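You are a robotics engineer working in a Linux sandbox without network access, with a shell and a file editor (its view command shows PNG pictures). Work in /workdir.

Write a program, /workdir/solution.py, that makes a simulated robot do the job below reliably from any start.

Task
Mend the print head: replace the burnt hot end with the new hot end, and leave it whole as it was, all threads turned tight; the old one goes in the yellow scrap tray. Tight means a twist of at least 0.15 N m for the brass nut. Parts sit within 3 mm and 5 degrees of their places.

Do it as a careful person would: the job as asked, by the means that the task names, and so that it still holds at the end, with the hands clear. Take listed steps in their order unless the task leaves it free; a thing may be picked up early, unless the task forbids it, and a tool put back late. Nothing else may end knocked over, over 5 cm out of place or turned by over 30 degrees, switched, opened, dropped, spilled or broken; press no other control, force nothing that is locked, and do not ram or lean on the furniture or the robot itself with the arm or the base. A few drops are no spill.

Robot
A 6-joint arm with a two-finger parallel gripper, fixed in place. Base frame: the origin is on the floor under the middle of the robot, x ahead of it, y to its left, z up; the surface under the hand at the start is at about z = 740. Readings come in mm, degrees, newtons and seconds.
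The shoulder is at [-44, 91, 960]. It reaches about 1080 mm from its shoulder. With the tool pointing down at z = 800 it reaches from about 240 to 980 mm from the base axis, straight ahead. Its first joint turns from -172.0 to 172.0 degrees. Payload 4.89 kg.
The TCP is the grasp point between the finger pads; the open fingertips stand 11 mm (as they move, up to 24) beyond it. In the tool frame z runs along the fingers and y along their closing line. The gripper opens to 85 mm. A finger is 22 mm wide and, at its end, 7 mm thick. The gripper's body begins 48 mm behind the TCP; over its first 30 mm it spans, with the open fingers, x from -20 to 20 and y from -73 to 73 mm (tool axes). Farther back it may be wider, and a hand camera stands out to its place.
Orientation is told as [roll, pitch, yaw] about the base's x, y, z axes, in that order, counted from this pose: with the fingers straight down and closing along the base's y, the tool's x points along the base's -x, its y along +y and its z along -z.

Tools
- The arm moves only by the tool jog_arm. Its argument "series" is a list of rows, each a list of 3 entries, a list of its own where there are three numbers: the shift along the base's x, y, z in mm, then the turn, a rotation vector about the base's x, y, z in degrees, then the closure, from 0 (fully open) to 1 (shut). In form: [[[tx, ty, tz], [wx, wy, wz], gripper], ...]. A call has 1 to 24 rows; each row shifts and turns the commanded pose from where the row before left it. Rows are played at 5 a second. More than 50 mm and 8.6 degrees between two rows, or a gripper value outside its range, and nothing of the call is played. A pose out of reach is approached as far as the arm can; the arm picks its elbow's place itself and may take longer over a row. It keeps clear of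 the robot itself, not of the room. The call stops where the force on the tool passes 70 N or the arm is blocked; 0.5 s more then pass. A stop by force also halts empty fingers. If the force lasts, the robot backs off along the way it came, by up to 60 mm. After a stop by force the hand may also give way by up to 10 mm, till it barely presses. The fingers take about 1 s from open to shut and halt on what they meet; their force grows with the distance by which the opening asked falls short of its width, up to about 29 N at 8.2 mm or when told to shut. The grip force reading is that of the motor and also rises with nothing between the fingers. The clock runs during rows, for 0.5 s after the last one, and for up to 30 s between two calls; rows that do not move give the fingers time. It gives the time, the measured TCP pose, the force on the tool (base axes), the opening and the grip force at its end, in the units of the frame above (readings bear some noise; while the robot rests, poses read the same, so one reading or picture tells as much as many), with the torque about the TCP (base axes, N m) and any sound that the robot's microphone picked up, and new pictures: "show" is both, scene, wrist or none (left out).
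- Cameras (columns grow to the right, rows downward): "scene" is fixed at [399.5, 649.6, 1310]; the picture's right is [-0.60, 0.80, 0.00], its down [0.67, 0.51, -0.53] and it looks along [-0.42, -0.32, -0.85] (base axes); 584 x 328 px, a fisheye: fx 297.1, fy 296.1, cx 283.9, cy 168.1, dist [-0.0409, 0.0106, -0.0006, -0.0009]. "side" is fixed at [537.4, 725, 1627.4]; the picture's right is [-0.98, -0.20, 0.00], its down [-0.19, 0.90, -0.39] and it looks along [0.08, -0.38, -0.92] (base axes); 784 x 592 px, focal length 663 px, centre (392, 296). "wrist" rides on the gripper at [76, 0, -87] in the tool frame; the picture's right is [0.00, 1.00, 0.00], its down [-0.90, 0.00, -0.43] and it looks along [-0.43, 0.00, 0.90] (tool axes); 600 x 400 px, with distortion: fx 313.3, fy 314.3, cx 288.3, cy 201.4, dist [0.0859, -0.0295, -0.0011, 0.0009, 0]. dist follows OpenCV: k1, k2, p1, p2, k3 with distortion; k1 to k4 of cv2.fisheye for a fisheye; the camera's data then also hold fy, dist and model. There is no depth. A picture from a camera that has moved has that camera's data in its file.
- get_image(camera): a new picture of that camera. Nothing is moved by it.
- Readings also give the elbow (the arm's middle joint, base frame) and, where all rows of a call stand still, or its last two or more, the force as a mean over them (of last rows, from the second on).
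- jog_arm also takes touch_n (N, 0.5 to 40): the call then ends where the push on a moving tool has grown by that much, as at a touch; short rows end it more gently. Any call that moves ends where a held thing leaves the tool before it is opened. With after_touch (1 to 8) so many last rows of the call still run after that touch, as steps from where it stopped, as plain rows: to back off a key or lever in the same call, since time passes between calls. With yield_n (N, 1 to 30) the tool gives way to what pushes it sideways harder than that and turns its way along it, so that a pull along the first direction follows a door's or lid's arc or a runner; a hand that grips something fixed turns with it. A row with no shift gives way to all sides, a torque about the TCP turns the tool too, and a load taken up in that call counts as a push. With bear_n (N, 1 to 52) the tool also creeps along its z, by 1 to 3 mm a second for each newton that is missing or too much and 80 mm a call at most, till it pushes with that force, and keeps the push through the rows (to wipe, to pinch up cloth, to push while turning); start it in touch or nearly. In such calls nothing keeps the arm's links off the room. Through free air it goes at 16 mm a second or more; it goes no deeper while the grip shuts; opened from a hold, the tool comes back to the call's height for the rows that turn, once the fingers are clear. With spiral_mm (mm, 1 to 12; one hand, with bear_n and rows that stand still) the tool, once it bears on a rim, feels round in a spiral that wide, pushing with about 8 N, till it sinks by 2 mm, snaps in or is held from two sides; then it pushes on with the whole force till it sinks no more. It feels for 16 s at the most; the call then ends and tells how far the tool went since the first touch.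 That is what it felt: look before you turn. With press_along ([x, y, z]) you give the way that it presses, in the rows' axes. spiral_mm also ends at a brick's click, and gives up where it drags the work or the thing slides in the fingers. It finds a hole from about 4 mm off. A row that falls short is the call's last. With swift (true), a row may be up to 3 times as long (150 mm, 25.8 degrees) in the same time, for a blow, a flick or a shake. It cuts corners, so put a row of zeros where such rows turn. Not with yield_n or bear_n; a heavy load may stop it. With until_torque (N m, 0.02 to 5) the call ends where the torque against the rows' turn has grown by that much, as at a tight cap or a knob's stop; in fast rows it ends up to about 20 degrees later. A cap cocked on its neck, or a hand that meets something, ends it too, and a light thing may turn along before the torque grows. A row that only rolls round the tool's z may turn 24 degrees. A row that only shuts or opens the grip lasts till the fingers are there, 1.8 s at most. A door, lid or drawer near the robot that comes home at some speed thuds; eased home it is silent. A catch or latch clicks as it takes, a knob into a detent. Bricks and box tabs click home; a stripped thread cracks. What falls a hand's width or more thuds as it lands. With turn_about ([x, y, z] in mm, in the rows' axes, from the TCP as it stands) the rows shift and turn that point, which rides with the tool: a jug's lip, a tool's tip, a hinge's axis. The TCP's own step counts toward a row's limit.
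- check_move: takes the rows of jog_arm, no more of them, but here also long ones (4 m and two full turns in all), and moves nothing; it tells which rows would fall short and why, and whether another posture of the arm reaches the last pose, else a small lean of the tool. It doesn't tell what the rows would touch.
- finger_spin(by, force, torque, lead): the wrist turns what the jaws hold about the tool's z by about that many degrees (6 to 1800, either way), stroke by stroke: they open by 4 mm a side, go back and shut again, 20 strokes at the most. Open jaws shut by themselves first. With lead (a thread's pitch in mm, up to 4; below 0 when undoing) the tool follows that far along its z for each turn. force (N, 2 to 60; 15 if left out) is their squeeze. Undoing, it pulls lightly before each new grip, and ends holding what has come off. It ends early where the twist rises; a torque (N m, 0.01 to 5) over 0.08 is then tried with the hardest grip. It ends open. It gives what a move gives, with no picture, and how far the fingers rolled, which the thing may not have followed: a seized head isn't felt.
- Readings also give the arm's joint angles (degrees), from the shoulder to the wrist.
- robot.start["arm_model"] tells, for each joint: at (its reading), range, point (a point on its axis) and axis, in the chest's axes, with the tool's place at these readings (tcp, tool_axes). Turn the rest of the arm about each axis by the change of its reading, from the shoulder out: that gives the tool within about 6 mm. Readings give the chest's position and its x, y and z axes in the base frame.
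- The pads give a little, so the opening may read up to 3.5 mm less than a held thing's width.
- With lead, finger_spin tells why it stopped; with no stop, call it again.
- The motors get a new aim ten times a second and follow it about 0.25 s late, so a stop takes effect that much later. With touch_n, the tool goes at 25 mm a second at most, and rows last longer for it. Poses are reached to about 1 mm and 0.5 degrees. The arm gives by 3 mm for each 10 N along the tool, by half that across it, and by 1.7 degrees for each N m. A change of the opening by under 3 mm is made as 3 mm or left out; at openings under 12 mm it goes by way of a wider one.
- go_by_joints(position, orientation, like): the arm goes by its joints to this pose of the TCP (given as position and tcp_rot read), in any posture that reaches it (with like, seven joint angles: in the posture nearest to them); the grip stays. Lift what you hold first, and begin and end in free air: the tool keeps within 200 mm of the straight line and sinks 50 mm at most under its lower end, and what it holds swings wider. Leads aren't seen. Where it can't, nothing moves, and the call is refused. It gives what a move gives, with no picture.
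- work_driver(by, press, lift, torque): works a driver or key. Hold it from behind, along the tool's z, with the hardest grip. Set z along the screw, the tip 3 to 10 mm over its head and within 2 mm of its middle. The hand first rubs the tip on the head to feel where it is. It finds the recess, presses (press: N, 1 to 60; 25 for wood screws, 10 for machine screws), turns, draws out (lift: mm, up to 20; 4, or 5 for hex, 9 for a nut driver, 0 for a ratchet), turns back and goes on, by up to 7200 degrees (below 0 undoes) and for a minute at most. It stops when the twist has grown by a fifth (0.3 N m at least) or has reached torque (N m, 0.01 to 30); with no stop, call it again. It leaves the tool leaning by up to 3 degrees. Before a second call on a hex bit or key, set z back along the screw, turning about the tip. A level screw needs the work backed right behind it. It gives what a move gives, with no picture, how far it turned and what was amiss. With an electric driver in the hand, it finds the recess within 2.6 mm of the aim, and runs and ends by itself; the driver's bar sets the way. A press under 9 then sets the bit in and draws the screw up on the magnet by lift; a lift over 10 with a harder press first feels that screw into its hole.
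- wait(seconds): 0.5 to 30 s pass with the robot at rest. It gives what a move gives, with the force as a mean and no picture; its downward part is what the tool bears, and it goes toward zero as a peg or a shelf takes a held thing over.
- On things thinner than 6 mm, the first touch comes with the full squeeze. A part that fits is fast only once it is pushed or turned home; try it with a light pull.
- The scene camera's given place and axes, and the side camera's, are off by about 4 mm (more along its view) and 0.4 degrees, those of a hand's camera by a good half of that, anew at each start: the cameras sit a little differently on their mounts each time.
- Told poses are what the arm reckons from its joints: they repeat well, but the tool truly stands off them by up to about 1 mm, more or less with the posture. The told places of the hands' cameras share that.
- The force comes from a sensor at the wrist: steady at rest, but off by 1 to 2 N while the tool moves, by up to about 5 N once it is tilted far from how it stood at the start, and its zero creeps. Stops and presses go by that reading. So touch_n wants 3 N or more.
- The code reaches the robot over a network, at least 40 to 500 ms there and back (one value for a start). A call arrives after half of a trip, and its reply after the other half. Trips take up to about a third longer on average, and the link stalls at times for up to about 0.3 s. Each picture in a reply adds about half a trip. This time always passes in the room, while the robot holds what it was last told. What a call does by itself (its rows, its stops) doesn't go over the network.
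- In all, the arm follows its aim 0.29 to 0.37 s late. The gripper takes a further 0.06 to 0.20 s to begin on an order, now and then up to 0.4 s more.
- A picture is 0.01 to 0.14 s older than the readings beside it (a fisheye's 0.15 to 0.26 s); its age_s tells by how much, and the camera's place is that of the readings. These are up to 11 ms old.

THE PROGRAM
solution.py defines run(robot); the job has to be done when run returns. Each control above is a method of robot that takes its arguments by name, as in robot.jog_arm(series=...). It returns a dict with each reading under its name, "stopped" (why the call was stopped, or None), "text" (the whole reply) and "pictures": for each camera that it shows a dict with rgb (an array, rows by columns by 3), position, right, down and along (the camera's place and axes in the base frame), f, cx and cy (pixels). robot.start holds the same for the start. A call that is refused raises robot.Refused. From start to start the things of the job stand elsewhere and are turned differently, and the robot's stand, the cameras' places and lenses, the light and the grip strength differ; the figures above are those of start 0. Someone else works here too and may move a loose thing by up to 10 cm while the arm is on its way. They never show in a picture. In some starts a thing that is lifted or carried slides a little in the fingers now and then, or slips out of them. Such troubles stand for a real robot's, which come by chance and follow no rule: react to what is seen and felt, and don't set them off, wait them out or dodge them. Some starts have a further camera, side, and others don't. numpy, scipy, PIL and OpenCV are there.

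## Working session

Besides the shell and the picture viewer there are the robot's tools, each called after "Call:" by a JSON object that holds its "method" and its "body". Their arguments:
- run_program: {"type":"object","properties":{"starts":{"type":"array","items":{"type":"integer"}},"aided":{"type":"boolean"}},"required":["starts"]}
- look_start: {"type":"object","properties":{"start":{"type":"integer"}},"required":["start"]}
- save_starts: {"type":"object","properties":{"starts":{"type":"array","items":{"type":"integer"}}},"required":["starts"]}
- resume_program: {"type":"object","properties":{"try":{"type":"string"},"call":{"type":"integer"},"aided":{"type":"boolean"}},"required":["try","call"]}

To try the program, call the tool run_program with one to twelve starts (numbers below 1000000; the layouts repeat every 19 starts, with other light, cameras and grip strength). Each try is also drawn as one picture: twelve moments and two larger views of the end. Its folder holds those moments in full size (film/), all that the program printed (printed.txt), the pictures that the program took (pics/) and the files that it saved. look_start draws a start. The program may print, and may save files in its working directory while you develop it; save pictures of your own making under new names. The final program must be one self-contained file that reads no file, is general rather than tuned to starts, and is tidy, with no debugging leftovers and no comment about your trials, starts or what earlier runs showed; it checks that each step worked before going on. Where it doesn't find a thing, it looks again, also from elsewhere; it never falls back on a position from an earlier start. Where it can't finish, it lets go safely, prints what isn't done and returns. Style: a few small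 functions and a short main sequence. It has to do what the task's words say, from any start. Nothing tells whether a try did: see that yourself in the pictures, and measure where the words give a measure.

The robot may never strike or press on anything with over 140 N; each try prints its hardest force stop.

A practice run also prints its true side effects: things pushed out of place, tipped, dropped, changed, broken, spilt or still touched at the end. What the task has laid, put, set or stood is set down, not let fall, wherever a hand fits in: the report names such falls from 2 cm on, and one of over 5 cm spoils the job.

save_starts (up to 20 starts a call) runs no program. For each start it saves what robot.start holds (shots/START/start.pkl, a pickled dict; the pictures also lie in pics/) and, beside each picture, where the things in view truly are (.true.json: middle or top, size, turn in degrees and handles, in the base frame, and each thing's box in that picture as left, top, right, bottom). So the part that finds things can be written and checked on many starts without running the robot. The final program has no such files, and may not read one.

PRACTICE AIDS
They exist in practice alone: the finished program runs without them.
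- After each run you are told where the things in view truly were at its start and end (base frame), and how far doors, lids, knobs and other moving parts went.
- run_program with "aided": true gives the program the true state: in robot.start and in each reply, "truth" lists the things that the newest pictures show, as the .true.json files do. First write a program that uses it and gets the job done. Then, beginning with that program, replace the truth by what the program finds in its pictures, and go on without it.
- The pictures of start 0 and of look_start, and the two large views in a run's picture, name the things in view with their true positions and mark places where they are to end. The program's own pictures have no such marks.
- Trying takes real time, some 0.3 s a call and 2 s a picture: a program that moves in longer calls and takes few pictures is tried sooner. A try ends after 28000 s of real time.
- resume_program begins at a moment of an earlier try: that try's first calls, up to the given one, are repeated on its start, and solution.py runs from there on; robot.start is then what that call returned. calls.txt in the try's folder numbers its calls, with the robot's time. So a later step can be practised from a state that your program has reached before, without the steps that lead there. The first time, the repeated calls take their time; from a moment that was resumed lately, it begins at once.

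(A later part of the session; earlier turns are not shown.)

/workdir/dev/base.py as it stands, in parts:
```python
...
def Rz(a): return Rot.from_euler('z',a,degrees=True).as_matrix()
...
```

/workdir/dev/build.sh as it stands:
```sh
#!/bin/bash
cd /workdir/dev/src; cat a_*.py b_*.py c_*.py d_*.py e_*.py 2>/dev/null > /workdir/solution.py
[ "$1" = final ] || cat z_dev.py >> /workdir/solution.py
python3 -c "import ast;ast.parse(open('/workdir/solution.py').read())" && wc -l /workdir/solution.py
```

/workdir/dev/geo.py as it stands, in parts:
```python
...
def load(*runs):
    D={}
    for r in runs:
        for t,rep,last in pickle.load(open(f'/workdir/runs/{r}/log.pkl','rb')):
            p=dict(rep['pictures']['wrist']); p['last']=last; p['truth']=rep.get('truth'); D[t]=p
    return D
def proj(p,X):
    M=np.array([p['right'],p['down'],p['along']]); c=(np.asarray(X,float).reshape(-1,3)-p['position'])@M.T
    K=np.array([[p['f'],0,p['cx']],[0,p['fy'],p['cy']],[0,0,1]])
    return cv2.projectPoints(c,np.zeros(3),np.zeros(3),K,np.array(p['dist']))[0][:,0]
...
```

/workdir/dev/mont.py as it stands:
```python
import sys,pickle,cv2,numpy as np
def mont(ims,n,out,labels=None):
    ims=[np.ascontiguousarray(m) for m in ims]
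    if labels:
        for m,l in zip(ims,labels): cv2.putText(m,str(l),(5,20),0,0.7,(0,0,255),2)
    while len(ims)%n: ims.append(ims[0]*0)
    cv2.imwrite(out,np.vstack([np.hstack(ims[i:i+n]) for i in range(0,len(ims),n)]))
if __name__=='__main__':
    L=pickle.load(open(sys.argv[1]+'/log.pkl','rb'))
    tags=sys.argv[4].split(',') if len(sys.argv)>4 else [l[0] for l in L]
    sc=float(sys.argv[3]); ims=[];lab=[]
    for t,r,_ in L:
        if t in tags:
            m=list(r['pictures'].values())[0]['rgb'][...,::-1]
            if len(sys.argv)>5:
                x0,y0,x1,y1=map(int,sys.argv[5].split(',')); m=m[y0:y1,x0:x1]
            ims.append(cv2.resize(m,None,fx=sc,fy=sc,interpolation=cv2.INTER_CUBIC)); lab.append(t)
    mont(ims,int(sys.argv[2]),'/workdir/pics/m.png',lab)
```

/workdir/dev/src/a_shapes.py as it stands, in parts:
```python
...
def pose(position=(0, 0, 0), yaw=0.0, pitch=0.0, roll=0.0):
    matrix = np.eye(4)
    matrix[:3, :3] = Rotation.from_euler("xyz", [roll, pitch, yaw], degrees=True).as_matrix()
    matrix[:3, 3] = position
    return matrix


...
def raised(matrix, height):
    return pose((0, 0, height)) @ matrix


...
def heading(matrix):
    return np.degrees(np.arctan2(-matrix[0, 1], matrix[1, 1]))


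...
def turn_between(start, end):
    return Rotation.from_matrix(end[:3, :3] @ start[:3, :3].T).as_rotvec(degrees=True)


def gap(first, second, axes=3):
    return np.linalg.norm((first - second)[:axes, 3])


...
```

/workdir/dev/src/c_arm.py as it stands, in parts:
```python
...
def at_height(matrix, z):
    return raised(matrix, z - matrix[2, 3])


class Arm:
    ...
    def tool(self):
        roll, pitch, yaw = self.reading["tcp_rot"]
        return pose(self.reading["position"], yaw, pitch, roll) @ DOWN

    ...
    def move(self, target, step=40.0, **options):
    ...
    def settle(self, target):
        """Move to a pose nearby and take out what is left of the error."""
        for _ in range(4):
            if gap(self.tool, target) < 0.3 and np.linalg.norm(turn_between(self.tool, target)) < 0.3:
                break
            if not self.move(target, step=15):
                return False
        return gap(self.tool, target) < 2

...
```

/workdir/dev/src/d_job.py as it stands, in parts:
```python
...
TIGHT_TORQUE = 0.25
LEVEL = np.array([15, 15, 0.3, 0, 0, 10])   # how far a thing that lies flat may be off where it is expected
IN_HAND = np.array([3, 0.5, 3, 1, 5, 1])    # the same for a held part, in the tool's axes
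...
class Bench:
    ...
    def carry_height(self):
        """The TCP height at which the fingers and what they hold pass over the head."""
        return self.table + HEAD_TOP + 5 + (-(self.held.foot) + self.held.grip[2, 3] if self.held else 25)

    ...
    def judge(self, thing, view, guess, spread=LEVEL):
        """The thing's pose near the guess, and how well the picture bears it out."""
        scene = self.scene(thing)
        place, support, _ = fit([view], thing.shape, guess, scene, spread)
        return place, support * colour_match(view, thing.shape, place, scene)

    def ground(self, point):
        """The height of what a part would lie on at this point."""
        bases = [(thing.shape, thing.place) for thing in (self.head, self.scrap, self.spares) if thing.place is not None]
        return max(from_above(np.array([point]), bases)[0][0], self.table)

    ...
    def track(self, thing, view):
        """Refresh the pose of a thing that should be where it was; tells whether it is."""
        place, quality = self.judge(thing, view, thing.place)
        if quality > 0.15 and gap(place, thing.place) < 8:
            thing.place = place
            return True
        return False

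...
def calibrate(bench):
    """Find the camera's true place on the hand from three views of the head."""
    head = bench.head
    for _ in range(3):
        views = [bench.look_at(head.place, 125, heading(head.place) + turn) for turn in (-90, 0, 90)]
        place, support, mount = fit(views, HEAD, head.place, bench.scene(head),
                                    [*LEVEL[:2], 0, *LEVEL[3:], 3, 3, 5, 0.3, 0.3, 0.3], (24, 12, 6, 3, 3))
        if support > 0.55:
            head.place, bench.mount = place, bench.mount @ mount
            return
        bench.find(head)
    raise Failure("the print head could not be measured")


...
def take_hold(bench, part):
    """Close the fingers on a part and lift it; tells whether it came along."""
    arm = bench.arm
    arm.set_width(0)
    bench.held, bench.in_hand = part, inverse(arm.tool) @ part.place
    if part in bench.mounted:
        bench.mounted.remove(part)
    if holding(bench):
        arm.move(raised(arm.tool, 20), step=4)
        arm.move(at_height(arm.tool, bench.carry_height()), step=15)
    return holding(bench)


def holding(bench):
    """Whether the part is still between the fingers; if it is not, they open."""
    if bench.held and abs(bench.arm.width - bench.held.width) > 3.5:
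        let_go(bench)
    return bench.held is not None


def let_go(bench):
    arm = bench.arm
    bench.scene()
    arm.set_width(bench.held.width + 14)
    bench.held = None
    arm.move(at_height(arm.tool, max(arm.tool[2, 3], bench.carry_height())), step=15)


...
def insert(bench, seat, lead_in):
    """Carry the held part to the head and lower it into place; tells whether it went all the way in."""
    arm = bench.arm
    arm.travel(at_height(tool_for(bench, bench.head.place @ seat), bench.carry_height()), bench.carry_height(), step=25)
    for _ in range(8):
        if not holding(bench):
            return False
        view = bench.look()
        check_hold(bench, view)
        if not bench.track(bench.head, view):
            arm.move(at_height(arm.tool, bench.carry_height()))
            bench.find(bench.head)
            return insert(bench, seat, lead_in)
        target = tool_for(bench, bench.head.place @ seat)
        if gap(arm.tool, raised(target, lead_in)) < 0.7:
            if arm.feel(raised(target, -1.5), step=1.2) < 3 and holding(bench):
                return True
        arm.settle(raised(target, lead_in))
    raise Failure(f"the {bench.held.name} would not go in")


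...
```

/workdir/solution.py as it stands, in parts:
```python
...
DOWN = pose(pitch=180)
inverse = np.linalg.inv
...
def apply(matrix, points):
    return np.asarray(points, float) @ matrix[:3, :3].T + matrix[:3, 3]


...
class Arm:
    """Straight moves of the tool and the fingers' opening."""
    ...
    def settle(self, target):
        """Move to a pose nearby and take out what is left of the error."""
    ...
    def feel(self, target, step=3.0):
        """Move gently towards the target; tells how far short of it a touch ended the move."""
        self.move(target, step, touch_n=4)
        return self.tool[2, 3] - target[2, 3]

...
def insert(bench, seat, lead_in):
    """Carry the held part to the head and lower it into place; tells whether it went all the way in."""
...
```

```bash
cd /workdir/dev/src; python3 - <<'E'
s=open('c_arm.py').read()
s=s.replace('''        for _ in range(4):
            if gap(self.tool, target) < 0.3 and np.linalg.norm(turn_between(self.tool, target)) < 0.3:''','''        for _ in range(3):
            if gap(self.tool, target) < 0.7 and np.linalg.norm(turn_between(self.tool, target)) < 0.7:''')
open('c_arm.py','w').write(s)
s=open('d_job.py').read()
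s=s.replace("LEVEL = np.array([15, 15, 0.3, 0, 0, 10])","LEVEL = np.array([15, 15, 0, 0, 0, 10])")
s=s.replace("raised(target, lead_in)) < 0.7:","raised(target, lead_in)) < 1.0:")
s=s.replace('''        place, quality = self.judge(thing, view, thing.place)
        if quality > 0.15''','''        level = pose((*thing.place[:2, 3], self.table - thing.foot), heading(thing.place))
        if thing.grip is not None:
            level = raised(level, self.ground(level[:2, 3]) - self.table)
        place, quality = self.judge(thing, view, level)
        if quality > 0.15''')
s=s.replace('''        arm.move(at_height(arm.tool, bench.carry_height()), step=15)
    return holding(bench)''','''        arm.move(at_height(arm.tool, max(arm.tool[2, 3], bench.carry_height())), step=15)
    return holding(bench)''')
open('d_job.py','w').write(s)
E
../build.sh
```

```text
908 /workdir/solution.py
```

Call:
{"method": "run_program", "body": {"starts": [1,2,3,4,5,6,8,11], "aided": true}}

```text
start 1: the program ran to its end; ended at 632 s after 156 calls; force stops 0; side effects: none; picture: runs/009_start1/film.png
truly, at the start (base frame, mm): spare print head middle [533.0, 478.0, 780.0], turned 152.0 degrees; new hot end middle [670.0, 374.0, 755.0], turned 134.0 degrees; fan shroud middle [539.0, 488.0, 795.0], turned 152.0 degrees; brass nut middle [501.0, 509.0, 819.0], turned 152.0 degrees; burnt hot end middle [540.0, 492.0, 787.0], turned 152.0 degrees; yellow scrap tray top [395.0, 664.0, 744.0], turned 118.0 degrees; leaflet middle [333.0, 310.0, 873.0], turned 138.0 degrees; spares tray middle [676.0, 379.0, 746.0], turned 134.0 degrees
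truly, at the end (base frame, mm): spare print head middle [533.0, 478.0, 780.0], turned 152.0 degrees; new hot end middle [540.0, 492.0, 787.0], turned 151.0 degrees; fan shroud middle [538.0, 489.0, 795.0], turned 152.0 degrees; brass nut middle [501.0, 509.0, 819.0], turned -40.0 degrees; burnt hot end middle [397.0, 666.0, 755.0], turned 117.0 degrees; yellow scrap tray top [395.0, 664.0, 744.0], turned 118.0 degrees; spares tray middle [676.0, 379.0, 746.0], turned 134.0 degrees; leaflet middle [333.0, 310.0, 873.0], turned 138.0 degrees; yellow scrap tray middle [395.0, 664.0, 752.0], turned 118.0 degrees
t 631 cpu 8 pics 31 []

start 2: the program ran to its end; ended at 598 s after 154 calls; force stops 0; side effects: none; picture: runs/009_start2/film.png
truly, at the start (base frame, mm): spare print head middle [584.0, 551.0, 780.0], turned 175.0 degrees; new hot end middle [734.0, 400.0, 755.0], turned 130.0 degrees; fan shroud middle [585.0, 563.0, 795.0], turned 175.0 degrees; brass nut middle [542.0, 567.0, 819.0], turned 175.0 degrees; burnt hot end middle [586.0, 567.0, 787.0], turned 175.0 degrees; yellow scrap tray top [432.0, 703.0, 744.0], turned 144.0 degrees; yellow t-shirt middle [231.0, 870.0, 771.0], its own corners (two of the hem, then the upper outer ends) [[188.0, 866.0, 742.0], [236.0, 900.0, 741.0], [269.0, 954.0, 741.0], [223.0, 810.0, 741.0]], the middle of its top edge [282.0, 898.0, 762.0], 20% lying open
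truly, at the end (base frame, mm): spare print head middle [584.0, 551.0, 780.0], turned 175.0 degrees; new hot end middle [586.0, 567.0, 787.0], turned 175.0 degrees; fan shroud middle [585.0, 564.0, 795.0], turned 175.0 degrees; brass nut middle [542.0, 567.0, 819.0], turned -17.0 degrees; burnt hot end middle [434.0, 705.0, 755.0], turned 144.0 degrees; yellow scrap tray top [432.0, 703.0, 744.0], turned 144.0 degrees; yellow scrap tray middle [432.0, 703.0, 752.0], turned 144.0 degrees; spares tray middle [740.0, 405.0, 746.0], turned 130.0 degrees; leaflet middle [393.0, 329.0, 873.0], turned 133.0 degrees
t 598 cpu 8 pics 33 []

start 3: the program ran to its end; ended at 621 s after 174 calls; force stops 0; side effects: none; picture: runs/009_start3/film.png
truly, at the start (base frame, mm): spare print head middle [615.0, 417.0, 780.0], turned 112.0 degrees; new hot end middle [780.0, 335.0, 755.0], turned 139.0 degrees; fan shroud middle [626.0, 422.0, 795.0], turned 112.0 degrees; brass nut middle [610.0, 462.0, 819.0], turned 112.0 degrees; burnt hot end middle [630.0, 423.0, 787.0], turned 112.0 degrees; yellow scrap tray top [492.0, 603.0, 744.0], turned 137.0 degrees; leaflet middle [417.0, 280.0, 873.0], turned 135.0 degrees; yellow scrap tray middle [492.0, 603.0, 752.0], turned 137.0 degrees; spares tray middle [785.0, 341.0, 746.0], turned 139.0 degrees
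truly, at the end (base frame, mm): spare print head middle [615.0, 417.0, 780.0], turned 112.0 degrees; new hot end middle [630.0, 424.0, 787.0], turned 112.0 degrees; fan shroud middle [626.0, 423.0, 795.0], turned 112.0 degrees; brass nut middle [609.0, 462.0, 819.0], turned -79.0 degrees; burnt hot end middle [494.0, 605.0, 755.0], turned 137.0 degrees; yellow scrap tray top [492.0, 603.0, 744.0], turned 137.0 degrees; spares tray middle [785.0, 341.0, 746.0], turned 139.0 degrees; leaflet middle [417.0, 280.0, 873.0], turned 135.0 degrees; yellow scrap tray middle [492.0, 603.0, 752.0], turned 137.0 degrees
t 621 cpu 9 pics 34 []

start 4: the program ran to its end; ended at 379 s after 124 calls; force stops 0; side effects: head new is still touched; picture: runs/009_start4/film.png
truly, at the start (base frame, mm): spare print head middle [660.0, 444.0, 780.0], turned 141.0 degrees; new hot end middle [799.0, 340.0, 755.0], turned 129.0 degrees; fan shroud middle [668.0, 453.0, 795.0], turned 141.0 degrees; brass nut middle [635.0, 480.0, 819.0], turned 141.0 degrees; burnt hot end middle [670.0, 456.0, 787.0], turned 141.0 degrees; yellow scrap tray top [503.0, 619.0, 744.0], turned 163.0 degrees; yellow t-shirt middle [302.0, 800.0, 771.0], its own corners (two of the hem, then the upper outer ends) [[258.0, 795.0, 742.0], [307.0, 829.0, 741.0], [340.0, 883.0, 741.0], [294.0, 740.0, 741.0]], the middle of its top edge [352.0, 828.0, 762.0], 20% lying open; leaflet middle [422.0, 273.0, 873.0], turned 131.0 degrees; yellow scrap tray middle [503.0, 619.0, 752.0], turned 163.0 degrees
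truly, at the end (base frame, mm): spare print head middle [660.0, 444.0, 780.0], turned 141.0 degrees; new hot end middle [670.0, 456.0, 801.0], turned 140.0 degrees; fan shroud middle [738.0, 163.0, 756.0], turned 104.0 degrees; brass nut middle [652.0, 628.0, 747.0], turned -134.0 degrees; burnt hot end middle [504.0, 625.0, 755.0], turned 164.0 degrees; yellow scrap tray top [503.0, 619.0, 744.0], turned 163.0 degrees; spares tray middle [806.0, 345.0, 746.0], turned 129.0 degrees; yellow scrap tray middle [503.0, 619.0, 752.0], turned 163.0 degrees; leaflet middle [422.0, 273.0, 873.0], turned 131.0 degrees
Not finished: the new hot end would not go in
t 379 cpu 7 pics 25 []

start 5: the program ran to its end; ended at 445 s after 159 calls; force stops 0; side effects: none; picture: runs/009_start5/film.png
truly, at the start (base frame, mm): spare print head middle [627.0, 552.0, 780.0], turned 171.0 degrees; new hot end middle [695.0, 329.0, 755.0], turned 150.0 degrees; fan shroud middle [629.0, 564.0, 795.0], turned 171.0 degrees; brass nut middle [587.0, 571.0, 819.0], turned 171.0 degrees; burnt hot end middle [630.0, 568.0, 787.0], turned 171.0 degrees; yellow scrap tray top [427.0, 607.0, 744.0], turned 131.0 degrees; leaflet middle [368.0, 282.0, 873.0], turned 136.0 degrees; spares tray middle [700.0, 336.0, 746.0], turned 150.0 degrees
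truly, at the end (base frame, mm): spare print head middle [627.0, 552.0, 780.0], turned 171.0 degrees; new hot end middle [630.0, 568.0, 787.0], turned 171.0 degrees; fan shroud middle [718.0, 380.0, 765.0], turned -66.0 degrees; brass nut middle [543.0, 389.0, 747.0], turned -142.0 degrees; burnt hot end middle [429.0, 609.0, 755.0], turned 131.0 degrees; yellow scrap tray top [427.0, 607.0, 744.0], turned 131.0 degrees; spares tray middle [699.0, 336.0, 746.0], turned 150.0 degrees; leaflet middle [361.0, 274.0, 873.0], turned 137.0 degrees; yellow scrap tray middle [427.0, 607.0, 752.0], turned 131.0 degrees
Not finished: the fingers could not get round the fan shroud
t 445 cpu 10 pics 34 ['slip@53:park', 'moved leaflet']

start 6: the program ran to its end; ended at 395 s after 119 calls; force stops 0; side effects: head new is still touched; picture: runs/009_start6/film.png
truly, at the start (base frame, mm): spare print head middle [636.0, 499.0, 780.0], turned 134.0 degrees; new hot end middle [747.0, 307.0, 755.0], turned 137.0 degrees; fan shroud middle [644.0, 508.0, 795.0], turned 134.0 degrees; brass nut middle [615.0, 539.0, 819.0], turned 134.0 degrees; burnt hot end middle [647.0, 510.0, 787.0], turned 134.0 degrees; yellow scrap tray top [473.0, 588.0, 744.0], turned 154.0 degrees; leaflet middle [407.0, 210.0, 873.0], turned 135.0 degrees
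truly, at the end (base frame, mm): spare print head middle [636.0, 499.0, 780.0], turned 134.0 degrees; new hot end middle [648.0, 511.0, 803.0], turned 134.0 degrees; fan shroud middle [589.0, 318.0, 756.0], turned 121.0 degrees; brass nut middle [514.0, 378.0, 747.0], turned -141.0 degrees; burnt hot end middle [474.0, 592.0, 755.0], turned 155.0 degrees; yellow scrap tray top [473.0, 588.0, 744.0], turned 154.0 degrees; yellow scrap tray middle [473.0, 588.0, 752.0], turned 154.0 degrees; spares tray middle [752.0, 313.0, 746.0], turned 137.0 degrees; leaflet middle [407.0, 210.0, 873.0], turned 135.0 degrees
Not finished: the new hot end would not go in
t 395 cpu 7 pics 25 []

start 8: the program ran to its end; ended at 497 s after 172 calls; force stops 0; side effects: head cover is still touched; picture: runs/009_start8/film.png
truly, at the start (base frame, mm): spare print head middle [630.0, 387.0, 780.0], turned 172.0 degrees; new hot end middle [825.0, 308.0, 755.0], turned 157.0 degrees; fan shroud middle [631.0, 399.0, 795.0], turned 172.0 degrees; brass nut middle [589.0, 405.0, 819.0], turned 172.0 degrees; burnt hot end middle [632.0, 403.0, 787.0], turned 172.0 degrees; yellow scrap tray top [534.0, 560.0, 744.0], turned 124.0 degrees; leaflet middle [478.0, 237.0, 873.0], turned 135.0 degrees; yellow scrap tray middle [534.0, 560.0, 752.0], turned 124.0 degrees
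truly, at the end (base frame, mm): spare print head middle [630.0, 387.0, 780.0], turned 172.0 degrees; new hot end middle [631.0, 403.0, 787.0], turned 173.0 degrees; fan shroud middle [630.0, 393.0, 822.0], turned 173.0 degrees; brass nut middle [643.0, 558.0, 752.0], turned -92.0 degrees; burnt hot end middle [537.0, 562.0, 755.0], turned 124.0 degrees; yellow scrap tray top [534.0, 560.0, 744.0], turned 124.0 degrees; yellow scrap tray middle [534.0, 560.0, 752.0], turned 124.0 degrees; leaflet middle [478.0, 237.0, 873.0], turned 135.0 degrees; spares tray middle [828.0, 315.0, 746.0], turned 157.0 degrees
Not finished: the fan shroud would not go in
t 497 cpu 10 pics 37 ['slip@42:park', 'slip@107:refit']

start 11: the program ran to its end; ended at 657 s after 156 calls; force stops 0; side effects: none; picture: runs/009_start11/film.png
truly, at the start (base frame, mm): spare print head middle [692.0, 631.0, 780.0], turned 136.0 degrees; new hot end middle [722.0, 422.0, 755.0], turned 142.0 degrees; fan shroud middle [700.0, 639.0, 795.0], turned 136.0 degrees; brass nut middle [669.0, 669.0, 819.0], turned 136.0 degrees; burnt hot end middle [703.0, 642.0, 787.0], turned 136.0 degrees; yellow scrap tray top [490.0, 724.0, 744.0], turned 122.0 degrees; leaflet middle [417.0, 372.0, 873.0], turned 139.0 degrees
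truly, at the end (base frame, mm): spare print head middle [692.0, 631.0, 780.0], turned 136.0 degrees; new hot end middle [703.0, 642.0, 787.0], turned 136.0 degrees; fan shroud middle [700.0, 640.0, 795.0], turned 135.0 degrees; brass nut middle [669.0, 669.0, 819.0], turned -54.0 degrees; burnt hot end middle [493.0, 727.0, 755.0], turned 122.0 degrees; yellow scrap tray top [490.0, 724.0, 744.0], turned 122.0 degrees; spares tray middle [727.0, 428.0, 746.0], turned 142.0 degrees; yellow scrap tray middle [490.0, 724.0, 752.0], turned 122.0 degrees; leaflet middle [417.0, 372.0, 873.0], turned 139.0 degrees
t 656 cpu 8 pics 31 []
```

```bash
cd /workdir/runs; cat > ../dev/lg <<'E'
#!/bin/bash
# lg run from to
awk -v a=$2 -v b=$3 '/^[0-9]/{n=$1} n>=a&&n<=b' /workdir/runs/$1/dev.txt | sed 's/reach_around/ra/; s/stopped in row [0-9]*: the force on the tool changed.*/TOUCH/; s/\.move / /; s/      judge/  J/; s/, /,/g; s/\.0\([],]\)/\1/g' | grep -v "${4:-XXXX}" | cut -c1-170
E
chmod +x ../dev/lg; for s in 4 6; do echo == $s; ../dev/lg 009_start$s 92 118 "settle\|print head"; done
```

```text
== 4
92 refit.pick.take_hold t343 [797.8,337.4,865.9] [-0.2,-0.2,38.8] F [0.7,-0.5,-0.1] w 21.3  
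93 refit.insert.travel t345 [668.1,453.3,866.3] [-0.1,0,50.9] F [1,-0.3,-0.2] w 21.3  
94 refit.insert.look PIC
  J new hot end HELD (666.9,452.7,844.1|51.0 t0.4) q 0.12 moved 1.6 true (666.5,452.9,z[831,853]|51 t0) err 0.5
98 refit.insert.look PIC
  J new hot end HELD (668.1,453.1,805.0|51.0 t0.6) q 0.10 moved 0.8 true (668.5,453.9,z[791,814]|51 t1) err 0.9
99 refit.insert.feel t351 [669.5,454,818.3] [-0.1,0.2,50.9] F [0.8,-0.2,0.6] w 21.3 STOP TOUCH
103 refit.insert.look PIC
  J new hot end HELD (667.8,452.9,803.6|51.1 t0.6) q 0.10 moved 0.3 true (667.5,452.9,z[789,812]|51 t1) err 0.3
104 refit.insert.feel t356 [669.3,453.9,818.2] [-0.6,0.3,50.9] F [0.5,-0.7,0.7] w 21.3 STOP TOUCH
107 refit.insert.look PIC
  J new hot end HELD (667.8,453.3,804.1|51.0 t0.3) q 0.09 moved 0.5 true (667.5,453.9,z[790,813]|51 t0) err 0.7
108 refit.insert.feel t361 [669.5,453.9,818.6] [-0.1,-0.2,50.9] F [0.7,-0.3,1.1] w 21.3 STOP TOUCH
110 refit.insert.look PIC
  J new hot end HELD (668,453.1,803.8|51.1 t0.3) q 0.09 moved 0.4 true (668.5,453.9,z[790,812]|51 t0) err 0.9
111 refit.insert.feel t364 [669.5,454.1,818.5] [-0.6,0.4,50.4] F [0.5,-0.4,1.2] w 21.3 STOP TOUCH
114 refit.insert.look PIC
  J new hot end HELD (668.9,453.6,804.0|51.1 t0.4) q 0.09 moved 0.6 true (668.5,453.9,z[790,813]|51 t0) err 0.5
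115 refit.insert.feel t369 [670.2,454.8,818.8] [-0.1,-0.2,50.9] F [0.6,-0.3,0.2] w 21.3 STOP TOUCH
118 refit.insert.look PIC
  J new hot end HELD (668.6,453.7,803.6|50.6 t0.5) q 0.09 moved 0.6 true (668.4,453.9,z[790,812]|50 t1) err 0.2
== 6
93 refit.insert.look PIC
  J new hot end HELD (644.4,506.9,803.2|44.1 t0.1) q 0.17 moved 0.2 true (645.1,507.2,z[792,814]|44 t0) err 0.8
94 refit.insert.feel t363 [644.4,508.4,816.5] [-0.1,0,44.2] F [-0.4,-0.3,0.1] w 21.7 STOP TOUCH
97 refit.insert.look PIC
  J new hot end HELD (644.1,507.4,802.6|44.1 t0.2) q 0.18 moved 0.4 true (644.1,508.2,z[791,813]|44 t0) err 0.8
98 refit.insert.feel t369 [644.7,508.3,816.9] [-0.1,0,44.2] F [1,-1,0.1] w 21.7 STOP TOUCH
102 refit.insert.look PIC
  J new hot end HELD (644.1,507.5,802.5|44.1 t0.1) q 0.18 moved 0.4 true (644.1,508.2,z[791,813]|44 t0) err 0.7
103 refit.insert.feel t375 [644.6,508.4,816.8] [-0.1,0.1,44.2] F [0.5,-1.3,0.6] w 21.7 STOP TOUCH
106 refit.insert.look PIC
  J new hot end HELD (644.1,507.6,803.9|44.2 t0.2) q 0.17 moved 0.5 true (645.1,508.2,z[792,814]|44 t0) err 1.2
107 refit.insert.feel t381 [644.6,508.6,816.7] [0,0.1,44.2] F [0.7,-0.4,0.7] w 21.7 STOP TOUCH
111 refit.insert.look PIC
  J new hot end HELD (643,508,803.2|44.2 t0.2) q 0.17 moved 0.3 true (643.1,508.2,z[792,814]|44 t0) err 0.3
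113 refit.insert.look PIC
  J new hot end HELD (644.1,507.1,803.3|44.2 t0.2) q 0.17 moved 0.4 true (644.1,507.2,z[791,813]|44 t0) err 0.1
114 refit.insert.feel t388 [644.4,508.1,816.8] [0.4,-0.2,44.2] F [-0.3,-0.2,-0.1] w 21.7 STOP TOUCH
117 refit.insert.look PIC
  J new hot end HELD (643.9,507.3,803.5|44.2 t0.1) q 0.17 moved 0.4 true (644.1,508.2,z[792,814]|44 t0) err 1.0
118 refit.insert.feel t394 [644.8,508.5,816.7] [0,0.1,44.2] F [0.5,0.6,1.2] w 21.7 STOP TOUCH
```

```bash
cd /workdir/runs; echo == 5; ../dev/lg 009_start5 44 72 "settle\|print head"; grep -n "MOVED" -B8 009_start5/dev.txt | cut -c1-170; ../dev/lg 009_start5 118 135 "settle\|print head"; echo == 8;  ../dev/lg 009_start8 38 46 "settle\|print head"; ../dev/lg 009_start8 100 160 "settle\|print head\|cand\|set_width"
```

```text
== 5
44 pick.ra.travel t277 [543.6,389.4,865.1] [0.2,0,38.5] F [0,-0.3,0.1] w 38.6  
45 pick.ra.travel t281 [628.4,564.4,864.9] [0.1,0,171.7] F [-0.8,-1,0.3] w 38.6  
46 pick.ra.set_width t283 [628.5,564.4,865] [0.1,0,171.1] F [-0.5,-1.1,0.6] w 55.8  
47 pick.ra.look PIC
48 pick.ra.feel t287 [628.7,564.5,825.5] [0.1,0,171.6] F [-0.4,-0.6,0.6] w 55.8  
49 pick.ra.look PIC
50 pick.take_hold.set_width t289 [628.8,564.6,826] [-0.3,0.2,171.6] F [-0.5,-0.6,0.5] w 42.1  
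51 pick.take_hold t291 [628.5,564.7,846.1] [-0.3,0.2,171.6] F [-0.3,-0.7,-0.1] w 42.1  
52 pick.take_hold t292 [628.4,564.2,877.5] [-0.3,0.2,171.6] F [-0.4,-0.7,0.2] w 42.1  
53 park.set_down.travel t294 [691.4,527.1,877.1] [-0.3,-0.2,152.1] F [-0.9,-0.5,0.5] w 12.1 STOP stopped in row 4: the held thing left the tool; the commanded pose is  
54 park.set_down.holding.let_go.set_width t296 [691.5,526.9,877.1] [-0.2,-0.1,152.1] F [-0.3,-0.1,1] w 55.8  
55 park.set_down.holding.let_go t296 [691.5,526.9,877.1] [-0.2,-0.1,152.1] F [-0.3,0,1.1] w 55.8  
56 scrap_old.pick.ra.travel t299 [628.4,565,877] [-0.4,-0.1,81.3] F [-0.3,-0.6,0.3] w 55.8  
57 scrap_old.pick.ra.travel t300 [628.9,564,850.7] [0.4,0.1,81.3] F [0.8,-0.8,0.7] w 55.8  
58 scrap_old.pick.ra.set_width t302 [628.8,564,850.5] [0.4,0.1,81.4] F [0,-0.6,0.8] w 35.5  
59 scrap_old.pick.ra.look PIC
60 scrap_old.pick.ra.feel t306 [628.6,563.6,811.2] [-0.1,0,81] F [-0.2,-0.2,0.1] w 35.5  
61 scrap_old.pick.ra.look PIC
65 scrap_old.pick.take_hold.set_width t310 [629.4,564.3,810.5] [0.2,-0.2,81.1] F [1.6,-1,0.3] w 21.4  
66 scrap_old.pick.take_hold t312 [628.3,564.9,830.7] [0.4,-0.3,81] F [-0.9,-0.7,-0.2] w 21.4  
67 scrap_old.pick.take_hold t313 [627.9,564.8,865.5] [0.4,-0.3,81] F [0.3,-0.2,0.1] w 21.4  
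68 scrap_old.travel t316 [429.2,607.8,866.6] [-0.1,0.1,40.2] F [0.2,-0.1,-0.6] w 21.4  
69 scrap_old.look PIC
  J scrap tray  (426.4,607.2,741.2|40.8 t0.0) q 0.49 moved 2.3 true (427,607,z[740,765]|41 t0) err 0.6
70 scrap_old.set_down.travel t317 [427.6,606.6,867] [0.5,-0.3,40.8] F [0.1,-0.7,0.4] w 21.4  
71 scrap_old.set_down.travel t318 [426.5,606.5,803.5] [0,-0.3,40.8] F [-0.4,0.5,0.6] w 21.4  
72 scrap_old.set_down.look PIC
  J burnt hot end HELD (426.1,607.1,781.5|40.9 t0.3) q 0.20 moved 0.4 true (426,606.4,z[769,791]|41 t1) err 0.7
165-      judge fan shroud  (341.7,433.5,741.2|46.4 t0.0) q 0.14 moved 5.3 true (718.0,380.0,z[744.0, 786.0]|-156 t90) err 380.0
166-     cand 0.32 (312.4,465.2,741.2|48.0 t0.0)
167-      judge fan shroud  (313.4,467.5,741.2|41.1 t0.0) q 0.04 moved 2.5 true (718.0,380.0,z[744.0, 786.0]|-156 t90) err 413.9
168-     cand 0.30 (688.1,529.3,741.2|168.0 t0.0)
169-      judge fan shroud  (687.5,526.2,754.3|163.1 t0.0) q 0.08 moved 3.1 true (718.0,380.0,z[744.0, 786.0]|-156 t90) err 149.4
170-112 refit.pick.reach_around.travel.move t380 [341.1, 433.2, 961.2] [-0.1, -0.1, 136.1] F [0.2, 0.0, 1.7] w 85.0  
171-113 refit.pick.reach_around.travel.move t382 [342.4, 434.0, 827.5] [0.3, -0.1, 136.6] F [0.9, 1.6, 2.2] w 85.4  
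172-114 refit.pick.reach_around.set_width t384 [342.1, 433.5, 827.1] [0.2, -0.1, 136.6] F [0.3, -0.7, 0.6] w 56.6  
173:   MOVED leaflet [368.0, 282.0, 873.0] 136.0 -> [361.0, 274.0, 873.0] 137.0
118 refit.pick.ra.find.look_at.travel t388 [341.9,433.6,910.7] [0.2,-0.1,136.6] F [-0.6,-0.8,0.2] w 85.0  
119 refit.pick.ra.find.look_at.travel t391 [334.8,424.3,910.6] [0,0,57.2] F [0,0.1,0.5] w 85.0  
120 refit.pick.ra.find.look_at.look PIC
     cand 0.36 (545.5,561.6,741.2|168.0 t0.0)
  J fan shroud  (552.7,550.6,741.2|168.7 t0.0) q 0.09 moved 13.1 true (718,380,z[744,786]|-156 t90) err 237.6
     cand 0.30 (541.9,523.4,741.2|156.0 t0.0)
  J fan shroud  (549.1,515.7,741.2|156.6 t0.0) q 0.21 moved 10.5 true (718,380,z[744,786]|-156 t90) err 216.7
     cand 0.28 (330.6,390.4,741.2|24.0 t0.0)
  J fan shroud  (329.5,393.7,741.2|27.6 t0.0) q 0.06 moved 3.5 true (718,380,z[744,786]|-156 t90) err 388.7
121 refit.pick.ra.travel t394 [549.7,515.1,910] [0.3,0.4,66.4] F [-0.7,-0.6,0.3] w 85.0  
122 refit.pick.ra.travel t395 [548.9,516,826.7] [-0.2,-0.3,66.9] F [-0.7,-0.6,0.8] w 85.0  
123 refit.pick.ra.set_width t396 [548.8,515.9,826.9] [-0.3,-0.3,66.9] F [-0.5,-0.3,0.8] w 56.6  
124 refit.pick.ra.look PIC
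  J fan shroud  (551.8,512,754.3|-12.2 t0.0) q 0.04 moved 4.6 true (718,380,z[744,786]|-156 t90) err 212.2
125 refit.pick.ra t398 [548.7,515.7,857.3] [-0.3,-0.4,66.9] F [-0.5,-0.6,0] w 56.6  
126 refit.pick.ra.set_width t399 [548.7,515.6,857.3] [-0.3,-0.4,66.9] F [-0.5,-0.4,-0.3] w 85.0  
127 refit.pick.ra.find.look_at.travel t400 [548.6,515.9,911.2] [-0.3,-0.4,66.9] F [-0.6,-0.6,0.1] w 85.0  
128 refit.pick.ra.find.look_at.travel t402 [540.9,506.7,910.9] [-0.2,0,46.3] F [0.2,0,0.2] w 85.0  
129 refit.pick.ra.find.look_at.look PIC
     cand 0.34 (697,389.8,741.2|36.0 t0.0)
  J fan shroud  (702.1,389.3,745.2|33.4 t0.0) q 0.07 moved 5.1 true (718,380,z[744,786]|-156 t90) err 18.4
     cand 0.30 (587.5,508.4,741.2|60.0 t0.0)
  J fan shroud  (587.6,508.6,773.3|59.8 t0.0) q 0.05 moved 0.2 true (718,380,z[744,786]|-156 t90) err 183.1
     cand 0.28 (689.7,395.2,741.2|84.0 t0.0)
  J fan shroud  (690.3,396.2,745.2|87.2 t0.0) q 0.04 moved 1.1 true (718,380,z[744,786]|-156 t90) err 32.1
130 refit.pick.ra.find.look_at.travel t404 [540.7,506.7,1001.5] [-0.3,0.1,46.3] F [0.1,-0.4,0.1] w 85.0  
131 refit.pick.ra.find.look_at.travel t405 [521.9,487.9,1000.4] [0.3,0.1,46.3] F [-0.2,-0.6,0.5] w 85.0  
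132 refit.pick.ra.find.look_at.look PIC
     cand 0.50 (701.7,368.8,741.2|24.0 t0.0)
  J fan shroud  (699.4,373,745.2|19.0 t0.0) q 0.12 moved 4.9 true (718,380,z[744,786]|-156 t90) err 19.9
     cand 0.34 (588.5,507.1,741.2|60.0 t0.0)
  J fan shroud  (584.9,502.9,773.3|61.5 t0.0) q 0.07 moved 5.5 true (718,380,z[744,786]|-156 t90) err 181.2
     cand 0.32 (701.7,376.3,741.2|72.0 t0.0)
  J fan shroud  (694.8,378.8,745.2|60.9 t0.0) q 0.07 moved 7.3 true (718,380,z[744,786]|-156 t90) err 23.2
133 refit.pick.ra.travel t407 [700.1,372.3,1001] [0.2,0,109.2] F [-0.9,0.1,-0.2] w 85.0  
134 refit.pick.ra.travel t409 [699.6,373.3,830] [0,-0.3,109.1] F [-0.3,0.2,1] w 85.0  
135 refit.pick.ra.set_width t411 [699.4,373.2,830.5] [-0.3,0.2,109.1] F [-0.5,-0.2,0.7] w 56.6  
== 8
38 unscrew_nut.spin t265 [587.9,405.2,852.4] [0,0.2,172.6] F [0.2,0.1,-0.4] w 24.7 STOP it has come off its thread and is still held rolled -180.0 T [-0.02,0.03,-0.01]
39 unscrew_nut.take_hold.set_width t267 [587.9,405.2,852.3] [0,0.2,172.6] F [0.1,0.2,-0.6] w 24.7  
40 unscrew_nut.take_hold t269 [587.6,405,871.8] [0,0.1,172.6] F [0,0,-0.7] w 24.7  
41 unscrew_nut.take_hold t270 [587.7,405,871.7] [0,0.2,172.6] F [0,-0.1,-0.7] w 24.7  
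42 park.set_down.travel t272 [638.3,459.4,873.1] [-0.1,0.1,120.7] F [0.3,0.1,-0.2] w 0.0 STOP stopped in row 7: the held thing left the tool; the commanded pose is  
43 park.set_down.holding.let_go.set_width t274 [638.3,459.3,872.9] [-0.1,0.1,120.8] F [0.1,-0.2,-0.4] w 38.7  
44 park.set_down.holding.let_go t276 [638.3,459.4,872.9] [-0.1,0.1,120.8] F [0.3,-0.2,-0.2] w 38.7  
45 pick.ra.travel t278 [631.9,399.2,872.8] [0,0.2,172.4] F [0.2,0.4,0] w 38.7  
46 pick.ra.travel t279 [630.7,399.2,863.1] [0.2,-0.2,172.3] F [0.5,0.2,0.1] w 38.7  
101 refit.pick.ra.look PIC
  J fan shroud  (716.5,544.9,739.1|39.3 t0.0) q 0.50 moved 0.6 true (717,545,z[740,773]|39 t0) err 0.5
102 refit.pick.ra.feel t379 [715.7,545.1,784.4] [-0.2,-0.2,129.2] F [0,0.2,0.3] w 55.9  
103 refit.pick.ra.look PIC
  J fan shroud  (716.2,544.8,739.1|39.3 t0.0) q 0.47 moved 0.3 true (717,545,z[740,773]|39 t0) err 0.8
105 refit.pick.take_hold t384 [716.1,545,804.5] [-0.1,0,129.2] F [0.3,0.3,-0.1] w 42.1  
106 refit.pick.take_hold t386 [716.2,545,875.5] [-0.1,0,129.2] F [0.4,0.2,-0.6] w 42.1  
107 refit.insert.travel t388 [630.7,399.4,874.6] [0,0.3,172.3] F [0.3,0.1,-0.1] w 21.6 STOP stopped in row 7: the held thing left the tool; the commanded pose is  
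109 refit.insert.holding.let_go t392 [630.8,399.4,874.8] [0,0.3,172.3] F [0.6,0.1,0.2] w 56.4  
110 refit.pick.ra.travel t393 [630.9,399.5,914.3] [0,0.3,172.3] F [0.2,0.2,-0.5] w 56.4  
112 refit.pick.ra.look PIC
  J fan shroud  (628.7,405.7,775.5|77.4 t0.0) q 0.13 moved 6.9 true (636,402,z[778,832]|81 t28) err 8.2
113 refit.pick.ra t396 [631.1,399.6,914.2] [0,0.3,172.3] F [0,0.1,-0.6] w 56.4  
115 refit.pick.ra.find.look_at.travel t402 [622.2,392,913.8] [-0.2,0.2,34.9] F [0.5,0.2,0.1] w 85.3  
116 refit.pick.ra.find.look_at.travel t403 [621,392.9,909.4] [0.2,-0.4,35] F [0.2,0.4,-0.1] w 85.3  
117 refit.pick.ra.find.look_at.look PIC
  J fan shroud  (627,415.7,775.5|58.5 t0.0) q 0.06 moved 5.5 true (636,402,z[778,832]|81 t28) err 16.4
  J fan shroud  (564.9,350.3,752.2|0.2 t0.0) q 0.06 moved 2.1 true (636,402,z[778,832]|81 t28) err 87.9
  J fan shroud  (672.4,411.5,775.5|108.7 t0.0) q 0.04 moved 4.2 true (636,402,z[778,832]|81 t28) err 37.6
118 refit.pick.ra.find.look_at.travel t406 [621.3,392.9,999.3] [0.1,-0.5,35] F [0.3,0.1,-0.2] w 85.3  
119 refit.pick.ra.find.look_at.travel t407 [599.2,377,998.7] [0.3,0,35] F [0.4,0.1,0.3] w 85.3  
120 refit.pick.ra.find.look_at.look PIC
  J fan shroud  (653.9,408.2,775.5|78.5 t0.0) q 0.19 moved 10.6 true (636,402,z[778,832]|81 t28) err 19.0
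  J fan shroud  (566.8,349.1,752.2|1.4 t0.0) q 0.09 moved 1.9 true (636,402,z[778,832]|81 t28) err 87.1
  J fan shroud  (615.7,432.7,752.2|82.0 t0.0) q 0.12 moved 7.0 true (636,402,z[778,832]|81 t28) err 36.8
121 refit.pick.ra.travel t412 [653.7,407.3,999.1] [-0.1,0.1,168.3] F [0.1,0.3,0.2] w 85.3  
122 refit.pick.ra.travel t414 [653.9,408.4,860.1] [-0.1,0.2,168.6] F [0.5,-0.1,0.3] w 85.3  
124 refit.pick.ra.look PIC
  J fan shroud  (655.4,405.2,775.5|80.9 t0.0) q 0.10 moved 3.3 true (636,402,z[778,832]|81 t28) err 19.6
125 refit.pick.ra t418 [653.9,408.3,860.3] [-0.2,0.2,168.6] F [0.1,0.2,0.4] w 56.4  
127 refit.pick.ra.find.look_at.travel t421 [654,408.3,908.9] [-0.2,0.2,168.6] F [0.4,-0.2,-0.3] w 85.3  
128 refit.pick.ra.find.look_at.travel t425 [644.5,401.8,909.4] [0,0,34.4] F [0.7,0.6,0.2] w 85.3  
129 refit.pick.ra.find.look_at.look PIC
  J fan shroud  (625.7,414,775.5|55.7 t0.0) q 0.04 moved 2.5 true (636,402,z[778,832]|81 t28) err 15.8
  J fan shroud  (595.7,428.4,775.5|107.2 t0.0) q 0.01 moved 8.0 true (636,402,z[778,832]|81 t28) err 48.2
  J fan shroud  (667.5,415.2,775.5|118.3 t0.0) q 0.04 moved 2.4 true (636,402,z[778,832]|81 t28) err 34.2
130 refit.pick.ra.find.look_at.travel t428 [643.9,401.9,999.2] [0,0,34.5] F [0.1,-0.1,-0.3] w 85.3  
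131 refit.pick.ra.find.look_at.travel t429 [621.5,385.5,999.1] [0,-0.1,34.5] F [0.2,0.1,0.7] w 85.3  
132 refit.pick.ra.find.look_at.look PIC
  J fan shroud  (639.3,411.6,775.5|80.9 t0.0) q 0.23 moved 12.7 true (636,402,z[778,832]|81 t28) err 10.2
  J fan shroud  (563.1,350.8,752.2|-1.8 t0.0) q 0.06 moved 3.4 true (636,402,z[778,832]|81 t28) err 89.1
  J fan shroud  (608.1,430.4,771.2|86.2 t0.0) q 0.07 moved 3.4 true (636,402,z[778,832]|81 t28) err 39.8
133 refit.pick.ra.travel t434 [639.2,412.6,998.4] [0,0,171] F [0.4,0.5,0] w 85.3  
134 refit.pick.ra.travel t436 [639.9,411.5,860.4] [0,0,170.9] F [-0.1,0.1,0.3] w 85.3  
136 refit.pick.ra.look PIC
  J fan shroud  (635.2,408.1,775.5|81.1 t0.0) q 0.26 moved 5.4 true (636,402,z[778,832]|81 t28) err 6.1
138 refit.pick.ra.feel t443 [635.6,408.1,820.6] [0.2,-0.4,171.4] F [0.5,-0.2,0.3] w 56.4  
139 refit.pick.ra.look PIC
  J fan shroud  (635.6,408.7,775.5|81.2 t0.0) q 0.24 moved 0.7 true (636,402,z[778,832]|81 t28) err 6.7
141 refit.pick.take_hold t448 [635.4,408.2,840.4] [0.5,-0.2,171.4] F [0.5,-0.1,-0.2] w 42.9  
142 refit.pick.take_hold t449 [635.2,408,874.9] [0.4,-0.2,171.4] F [0.3,0.1,-0.4] w 42.9  
143 refit.insert.travel t451 [631.1,399.3,875.7] [0.4,-0.2,172.4] F [0.4,0.3,-0.3] w 42.9  
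144 refit.insert.look PIC
  J fan shroud HELD (633.4,400.2,833.5|81.8 t2.5) q 0.33 moved 3.7 true (632,395,z[833,887]|82 t28) err 5.4
147 refit.insert.look PIC
  J fan shroud HELD (631.5,398.3,796.6|82.2 t0.4) q 0.30 moved 0.5 true (631,392,z[794,851]|83 t27) err 6.4
148 refit.insert.feel t458 [630.3,397.8,825.2] [-0.6,-2.5,173.4] F [-0.5,0.5,0.2] w 42.9 STOP TOUCH
152 refit.insert.look PIC
  J fan shroud HELD (631.5,397.8,795.7|82.3 t0.2) q 0.29 moved 0.4 true (631,392,z[793,851]|83 t27) err 5.9
154 refit.insert.look PIC
  J fan shroud HELD (631.2,399.1,796.5|82.7 t0.3) q 0.29 moved 0.7 true (630,393,z[794,852]|84 t27) err 6.2
155 refit.insert.feel t468 [630,397.7,823.7] [-0.9,-3.2,172.9] F [0.6,0.8,0.4] w 42.9 STOP TOUCH
157 refit.insert.look PIC
  J fan shroud HELD (631.4,398.7,796.1|82.2 t0.5) q 0.28 moved 0.4 true (631,392,z[793,851]|83 t27) err 6.7
158 refit.insert.feel t474 [630.1,397.4,824.8] [-0.7,-2.6,173.4] F [0.7,0.4,0.4] w 42.9 STOP TOUCH
```

```bash
cd /workdir/dev; cat > exp.sh <<'E'
#!/bin/bash
# exp.sh file : library + experiment
cd /workdir/dev/src; cat a_*.py b_*.py c_*.py d_*.py e_*.py 2>/dev/null > /workdir/solution.py; cat $1 >> /workdir/solution.py
E
chmod +x exp.sh; cat > /tmp/x.py <<'E'

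def run(robot):
    arm=Arm(robot); arm.closure=1.0
    T=pose((644.4,508.2,825.5),44.2)
    for dx,dy in [(x,0) for x in (-2.5,-1.8,-1.2,-.6,0,.6,1.2,1.8,2.5,3.2)]+[(0.9,y) for y in (-2.5,-1.5,1.5,2.5)]:
        t=T@pose((dx,dy,0))@DOWN
        arm.move(raised(t,-3)); arm.settle(raised(t,-3))
        arm.feel(raised(t,-13.5),step=1)
        p=apply(inverse(T),arm.tool[:3,3]); print(dx,dy,p.round(1),(np.array(arm.reading['contact_force'])@T[:3,:3]).round(1),bool(arm.reading['stopped']),arm.width)
        arm.move(at_height(arm.tool,823),step=3)
    r=robot.get_image(camera='wrist'); print([t for t in r['truth'] if t['name']=='new hot end'],arm.tool[:3,3])
E
./exp.sh /tmp/x.py; cat > /tmp/g.py <<'E'
import sys; sys.path.insert(0,'/workdir/dev')
from geo import *
D=load('005_start0')
ims=[]
for t in ('E109_0','E109_-20','E150_-20','E190_-20','E19_0','E-71_-20'):
    p=D[t]; c=proj(p,np.array([575.8,334.2,785])+Rz(18.6)@[-12,0,0])[0].astype(int)
    m=p['rgb'][c[1]-50:c[1]+50,c[0]-50:c[0]+50,::-1]; m=(255*(m/255.)**0.6).astype(np.uint8); ims.append(cv2.resize(m,None,fx=5,fy=5,interpolation=cv2.INTER_CUBIC))
mont(ims,3,'/workdir/pics/m.png')
E
python3 /tmp/g.py
```

```text
(no output)
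```

Call:
{"method": "resume_program", "body": {"try": "009_start6", "call": 93, "aided": true}}

```text
start 6: the program ran to its end; ended at 446 s after 59 calls; force stops 0; side effects: head new is still touched; picture: runs/010_start6/film.png
truly, at the start (base frame, mm): spare print head middle [636.0, 499.0, 780.0], turned 134.0 degrees; new hot end middle [747.0, 307.0, 755.0], turned 137.0 degrees; fan shroud middle [644.0, 508.0, 795.0], turned 134.0 degrees; brass nut middle [615.0, 539.0, 819.0], turned 134.0 degrees; burnt hot end middle [647.0, 510.0, 787.0], turned 134.0 degrees; yellow scrap tray top [473.0, 588.0, 744.0], turned 154.0 degrees; leaflet middle [407.0, 210.0, 873.0], turned 135.0 degrees
truly, at the end (base frame, mm): spare print head middle [636.0, 499.0, 780.0], turned 134.0 degrees; new hot end middle [646.0, 514.0, 800.0], turned 134.0 degrees; fan shroud middle [589.0, 318.0, 756.0], turned 121.0 degrees; brass nut middle [514.0, 378.0, 747.0], turned -141.0 degrees; burnt hot end middle [474.0, 592.0, 755.0], turned 155.0 degrees; yellow scrap tray top [473.0, 588.0, 744.0], turned 154.0 degrees; yellow scrap tray middle [473.0, 588.0, 752.0], turned 154.0 degrees; spares tray middle [752.0, 313.0, 746.0], turned 137.0 degrees; leaflet middle [407.0, 210.0, 873.0], turned 135.0 degrees
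-2.5 0 [-2.3 -0.4 -8.7] [ 0.  -1.   0.4] True 21.7
-1.8 0 [-2.   0.1 -8.4] [-0.5 -0.9  0.1] True 21.7
-1.2 0 [ -0.6   0.4 -14.5] [ 0.1 -0.6 -1.1] False 21.7
-0.6 0 [ -0.4   0.4 -13. ] [-0.5 -0.4  0. ] False 21.7
0 0 [ 0.  -0.  -8.7] [-1.3 -0.5  0.1] True 21.7
0.6 0 [ 0.9 -0.3 -8.8] [ 0.4 -0.4  0.5] True 21.7
1.2 0 [ 0.7 -0.1 -8.7] [-0.5 -0.5  0.5] True 21.7
1.8 0 [ 2.2 -0.  -8.5] [-0.5 -1.1  0.6] True 21.7
2.5 0 [ 2.3 -0.1 -8.5] [-1.1 -0.6  0.6] True 21.7
3.2 0 [ 2.5 -0.1 -8.4] [-1.6 -0.4 -0.1] True 21.7
0.9 -2.5 [ 1.4 -2.5 -4.7] [-0.5 -0.5 -0.1] True 21.7
0.9 -1.5 [ 1.   0.  -8.6] [-0.4  0.3  0.3] True 21.7
0.9 1.5 [ 1.   0.4 -7.4] [-0.2 -1.6  0.3] True 21.7
0.9 2.5 [ 1.3  1.4 -5.8] [-0.5 -2.2 -0.1] True 21.7
[{'name': 'new hot end', 'centre': [646.0, 514.0, 800.0], 'size': [22.0, 60.0, 22.0], 'yaw': 134.0, 'tilt': 1, 'foot_top_z': [789.0, 811.0]}] [643.  510.9 822.9]
```

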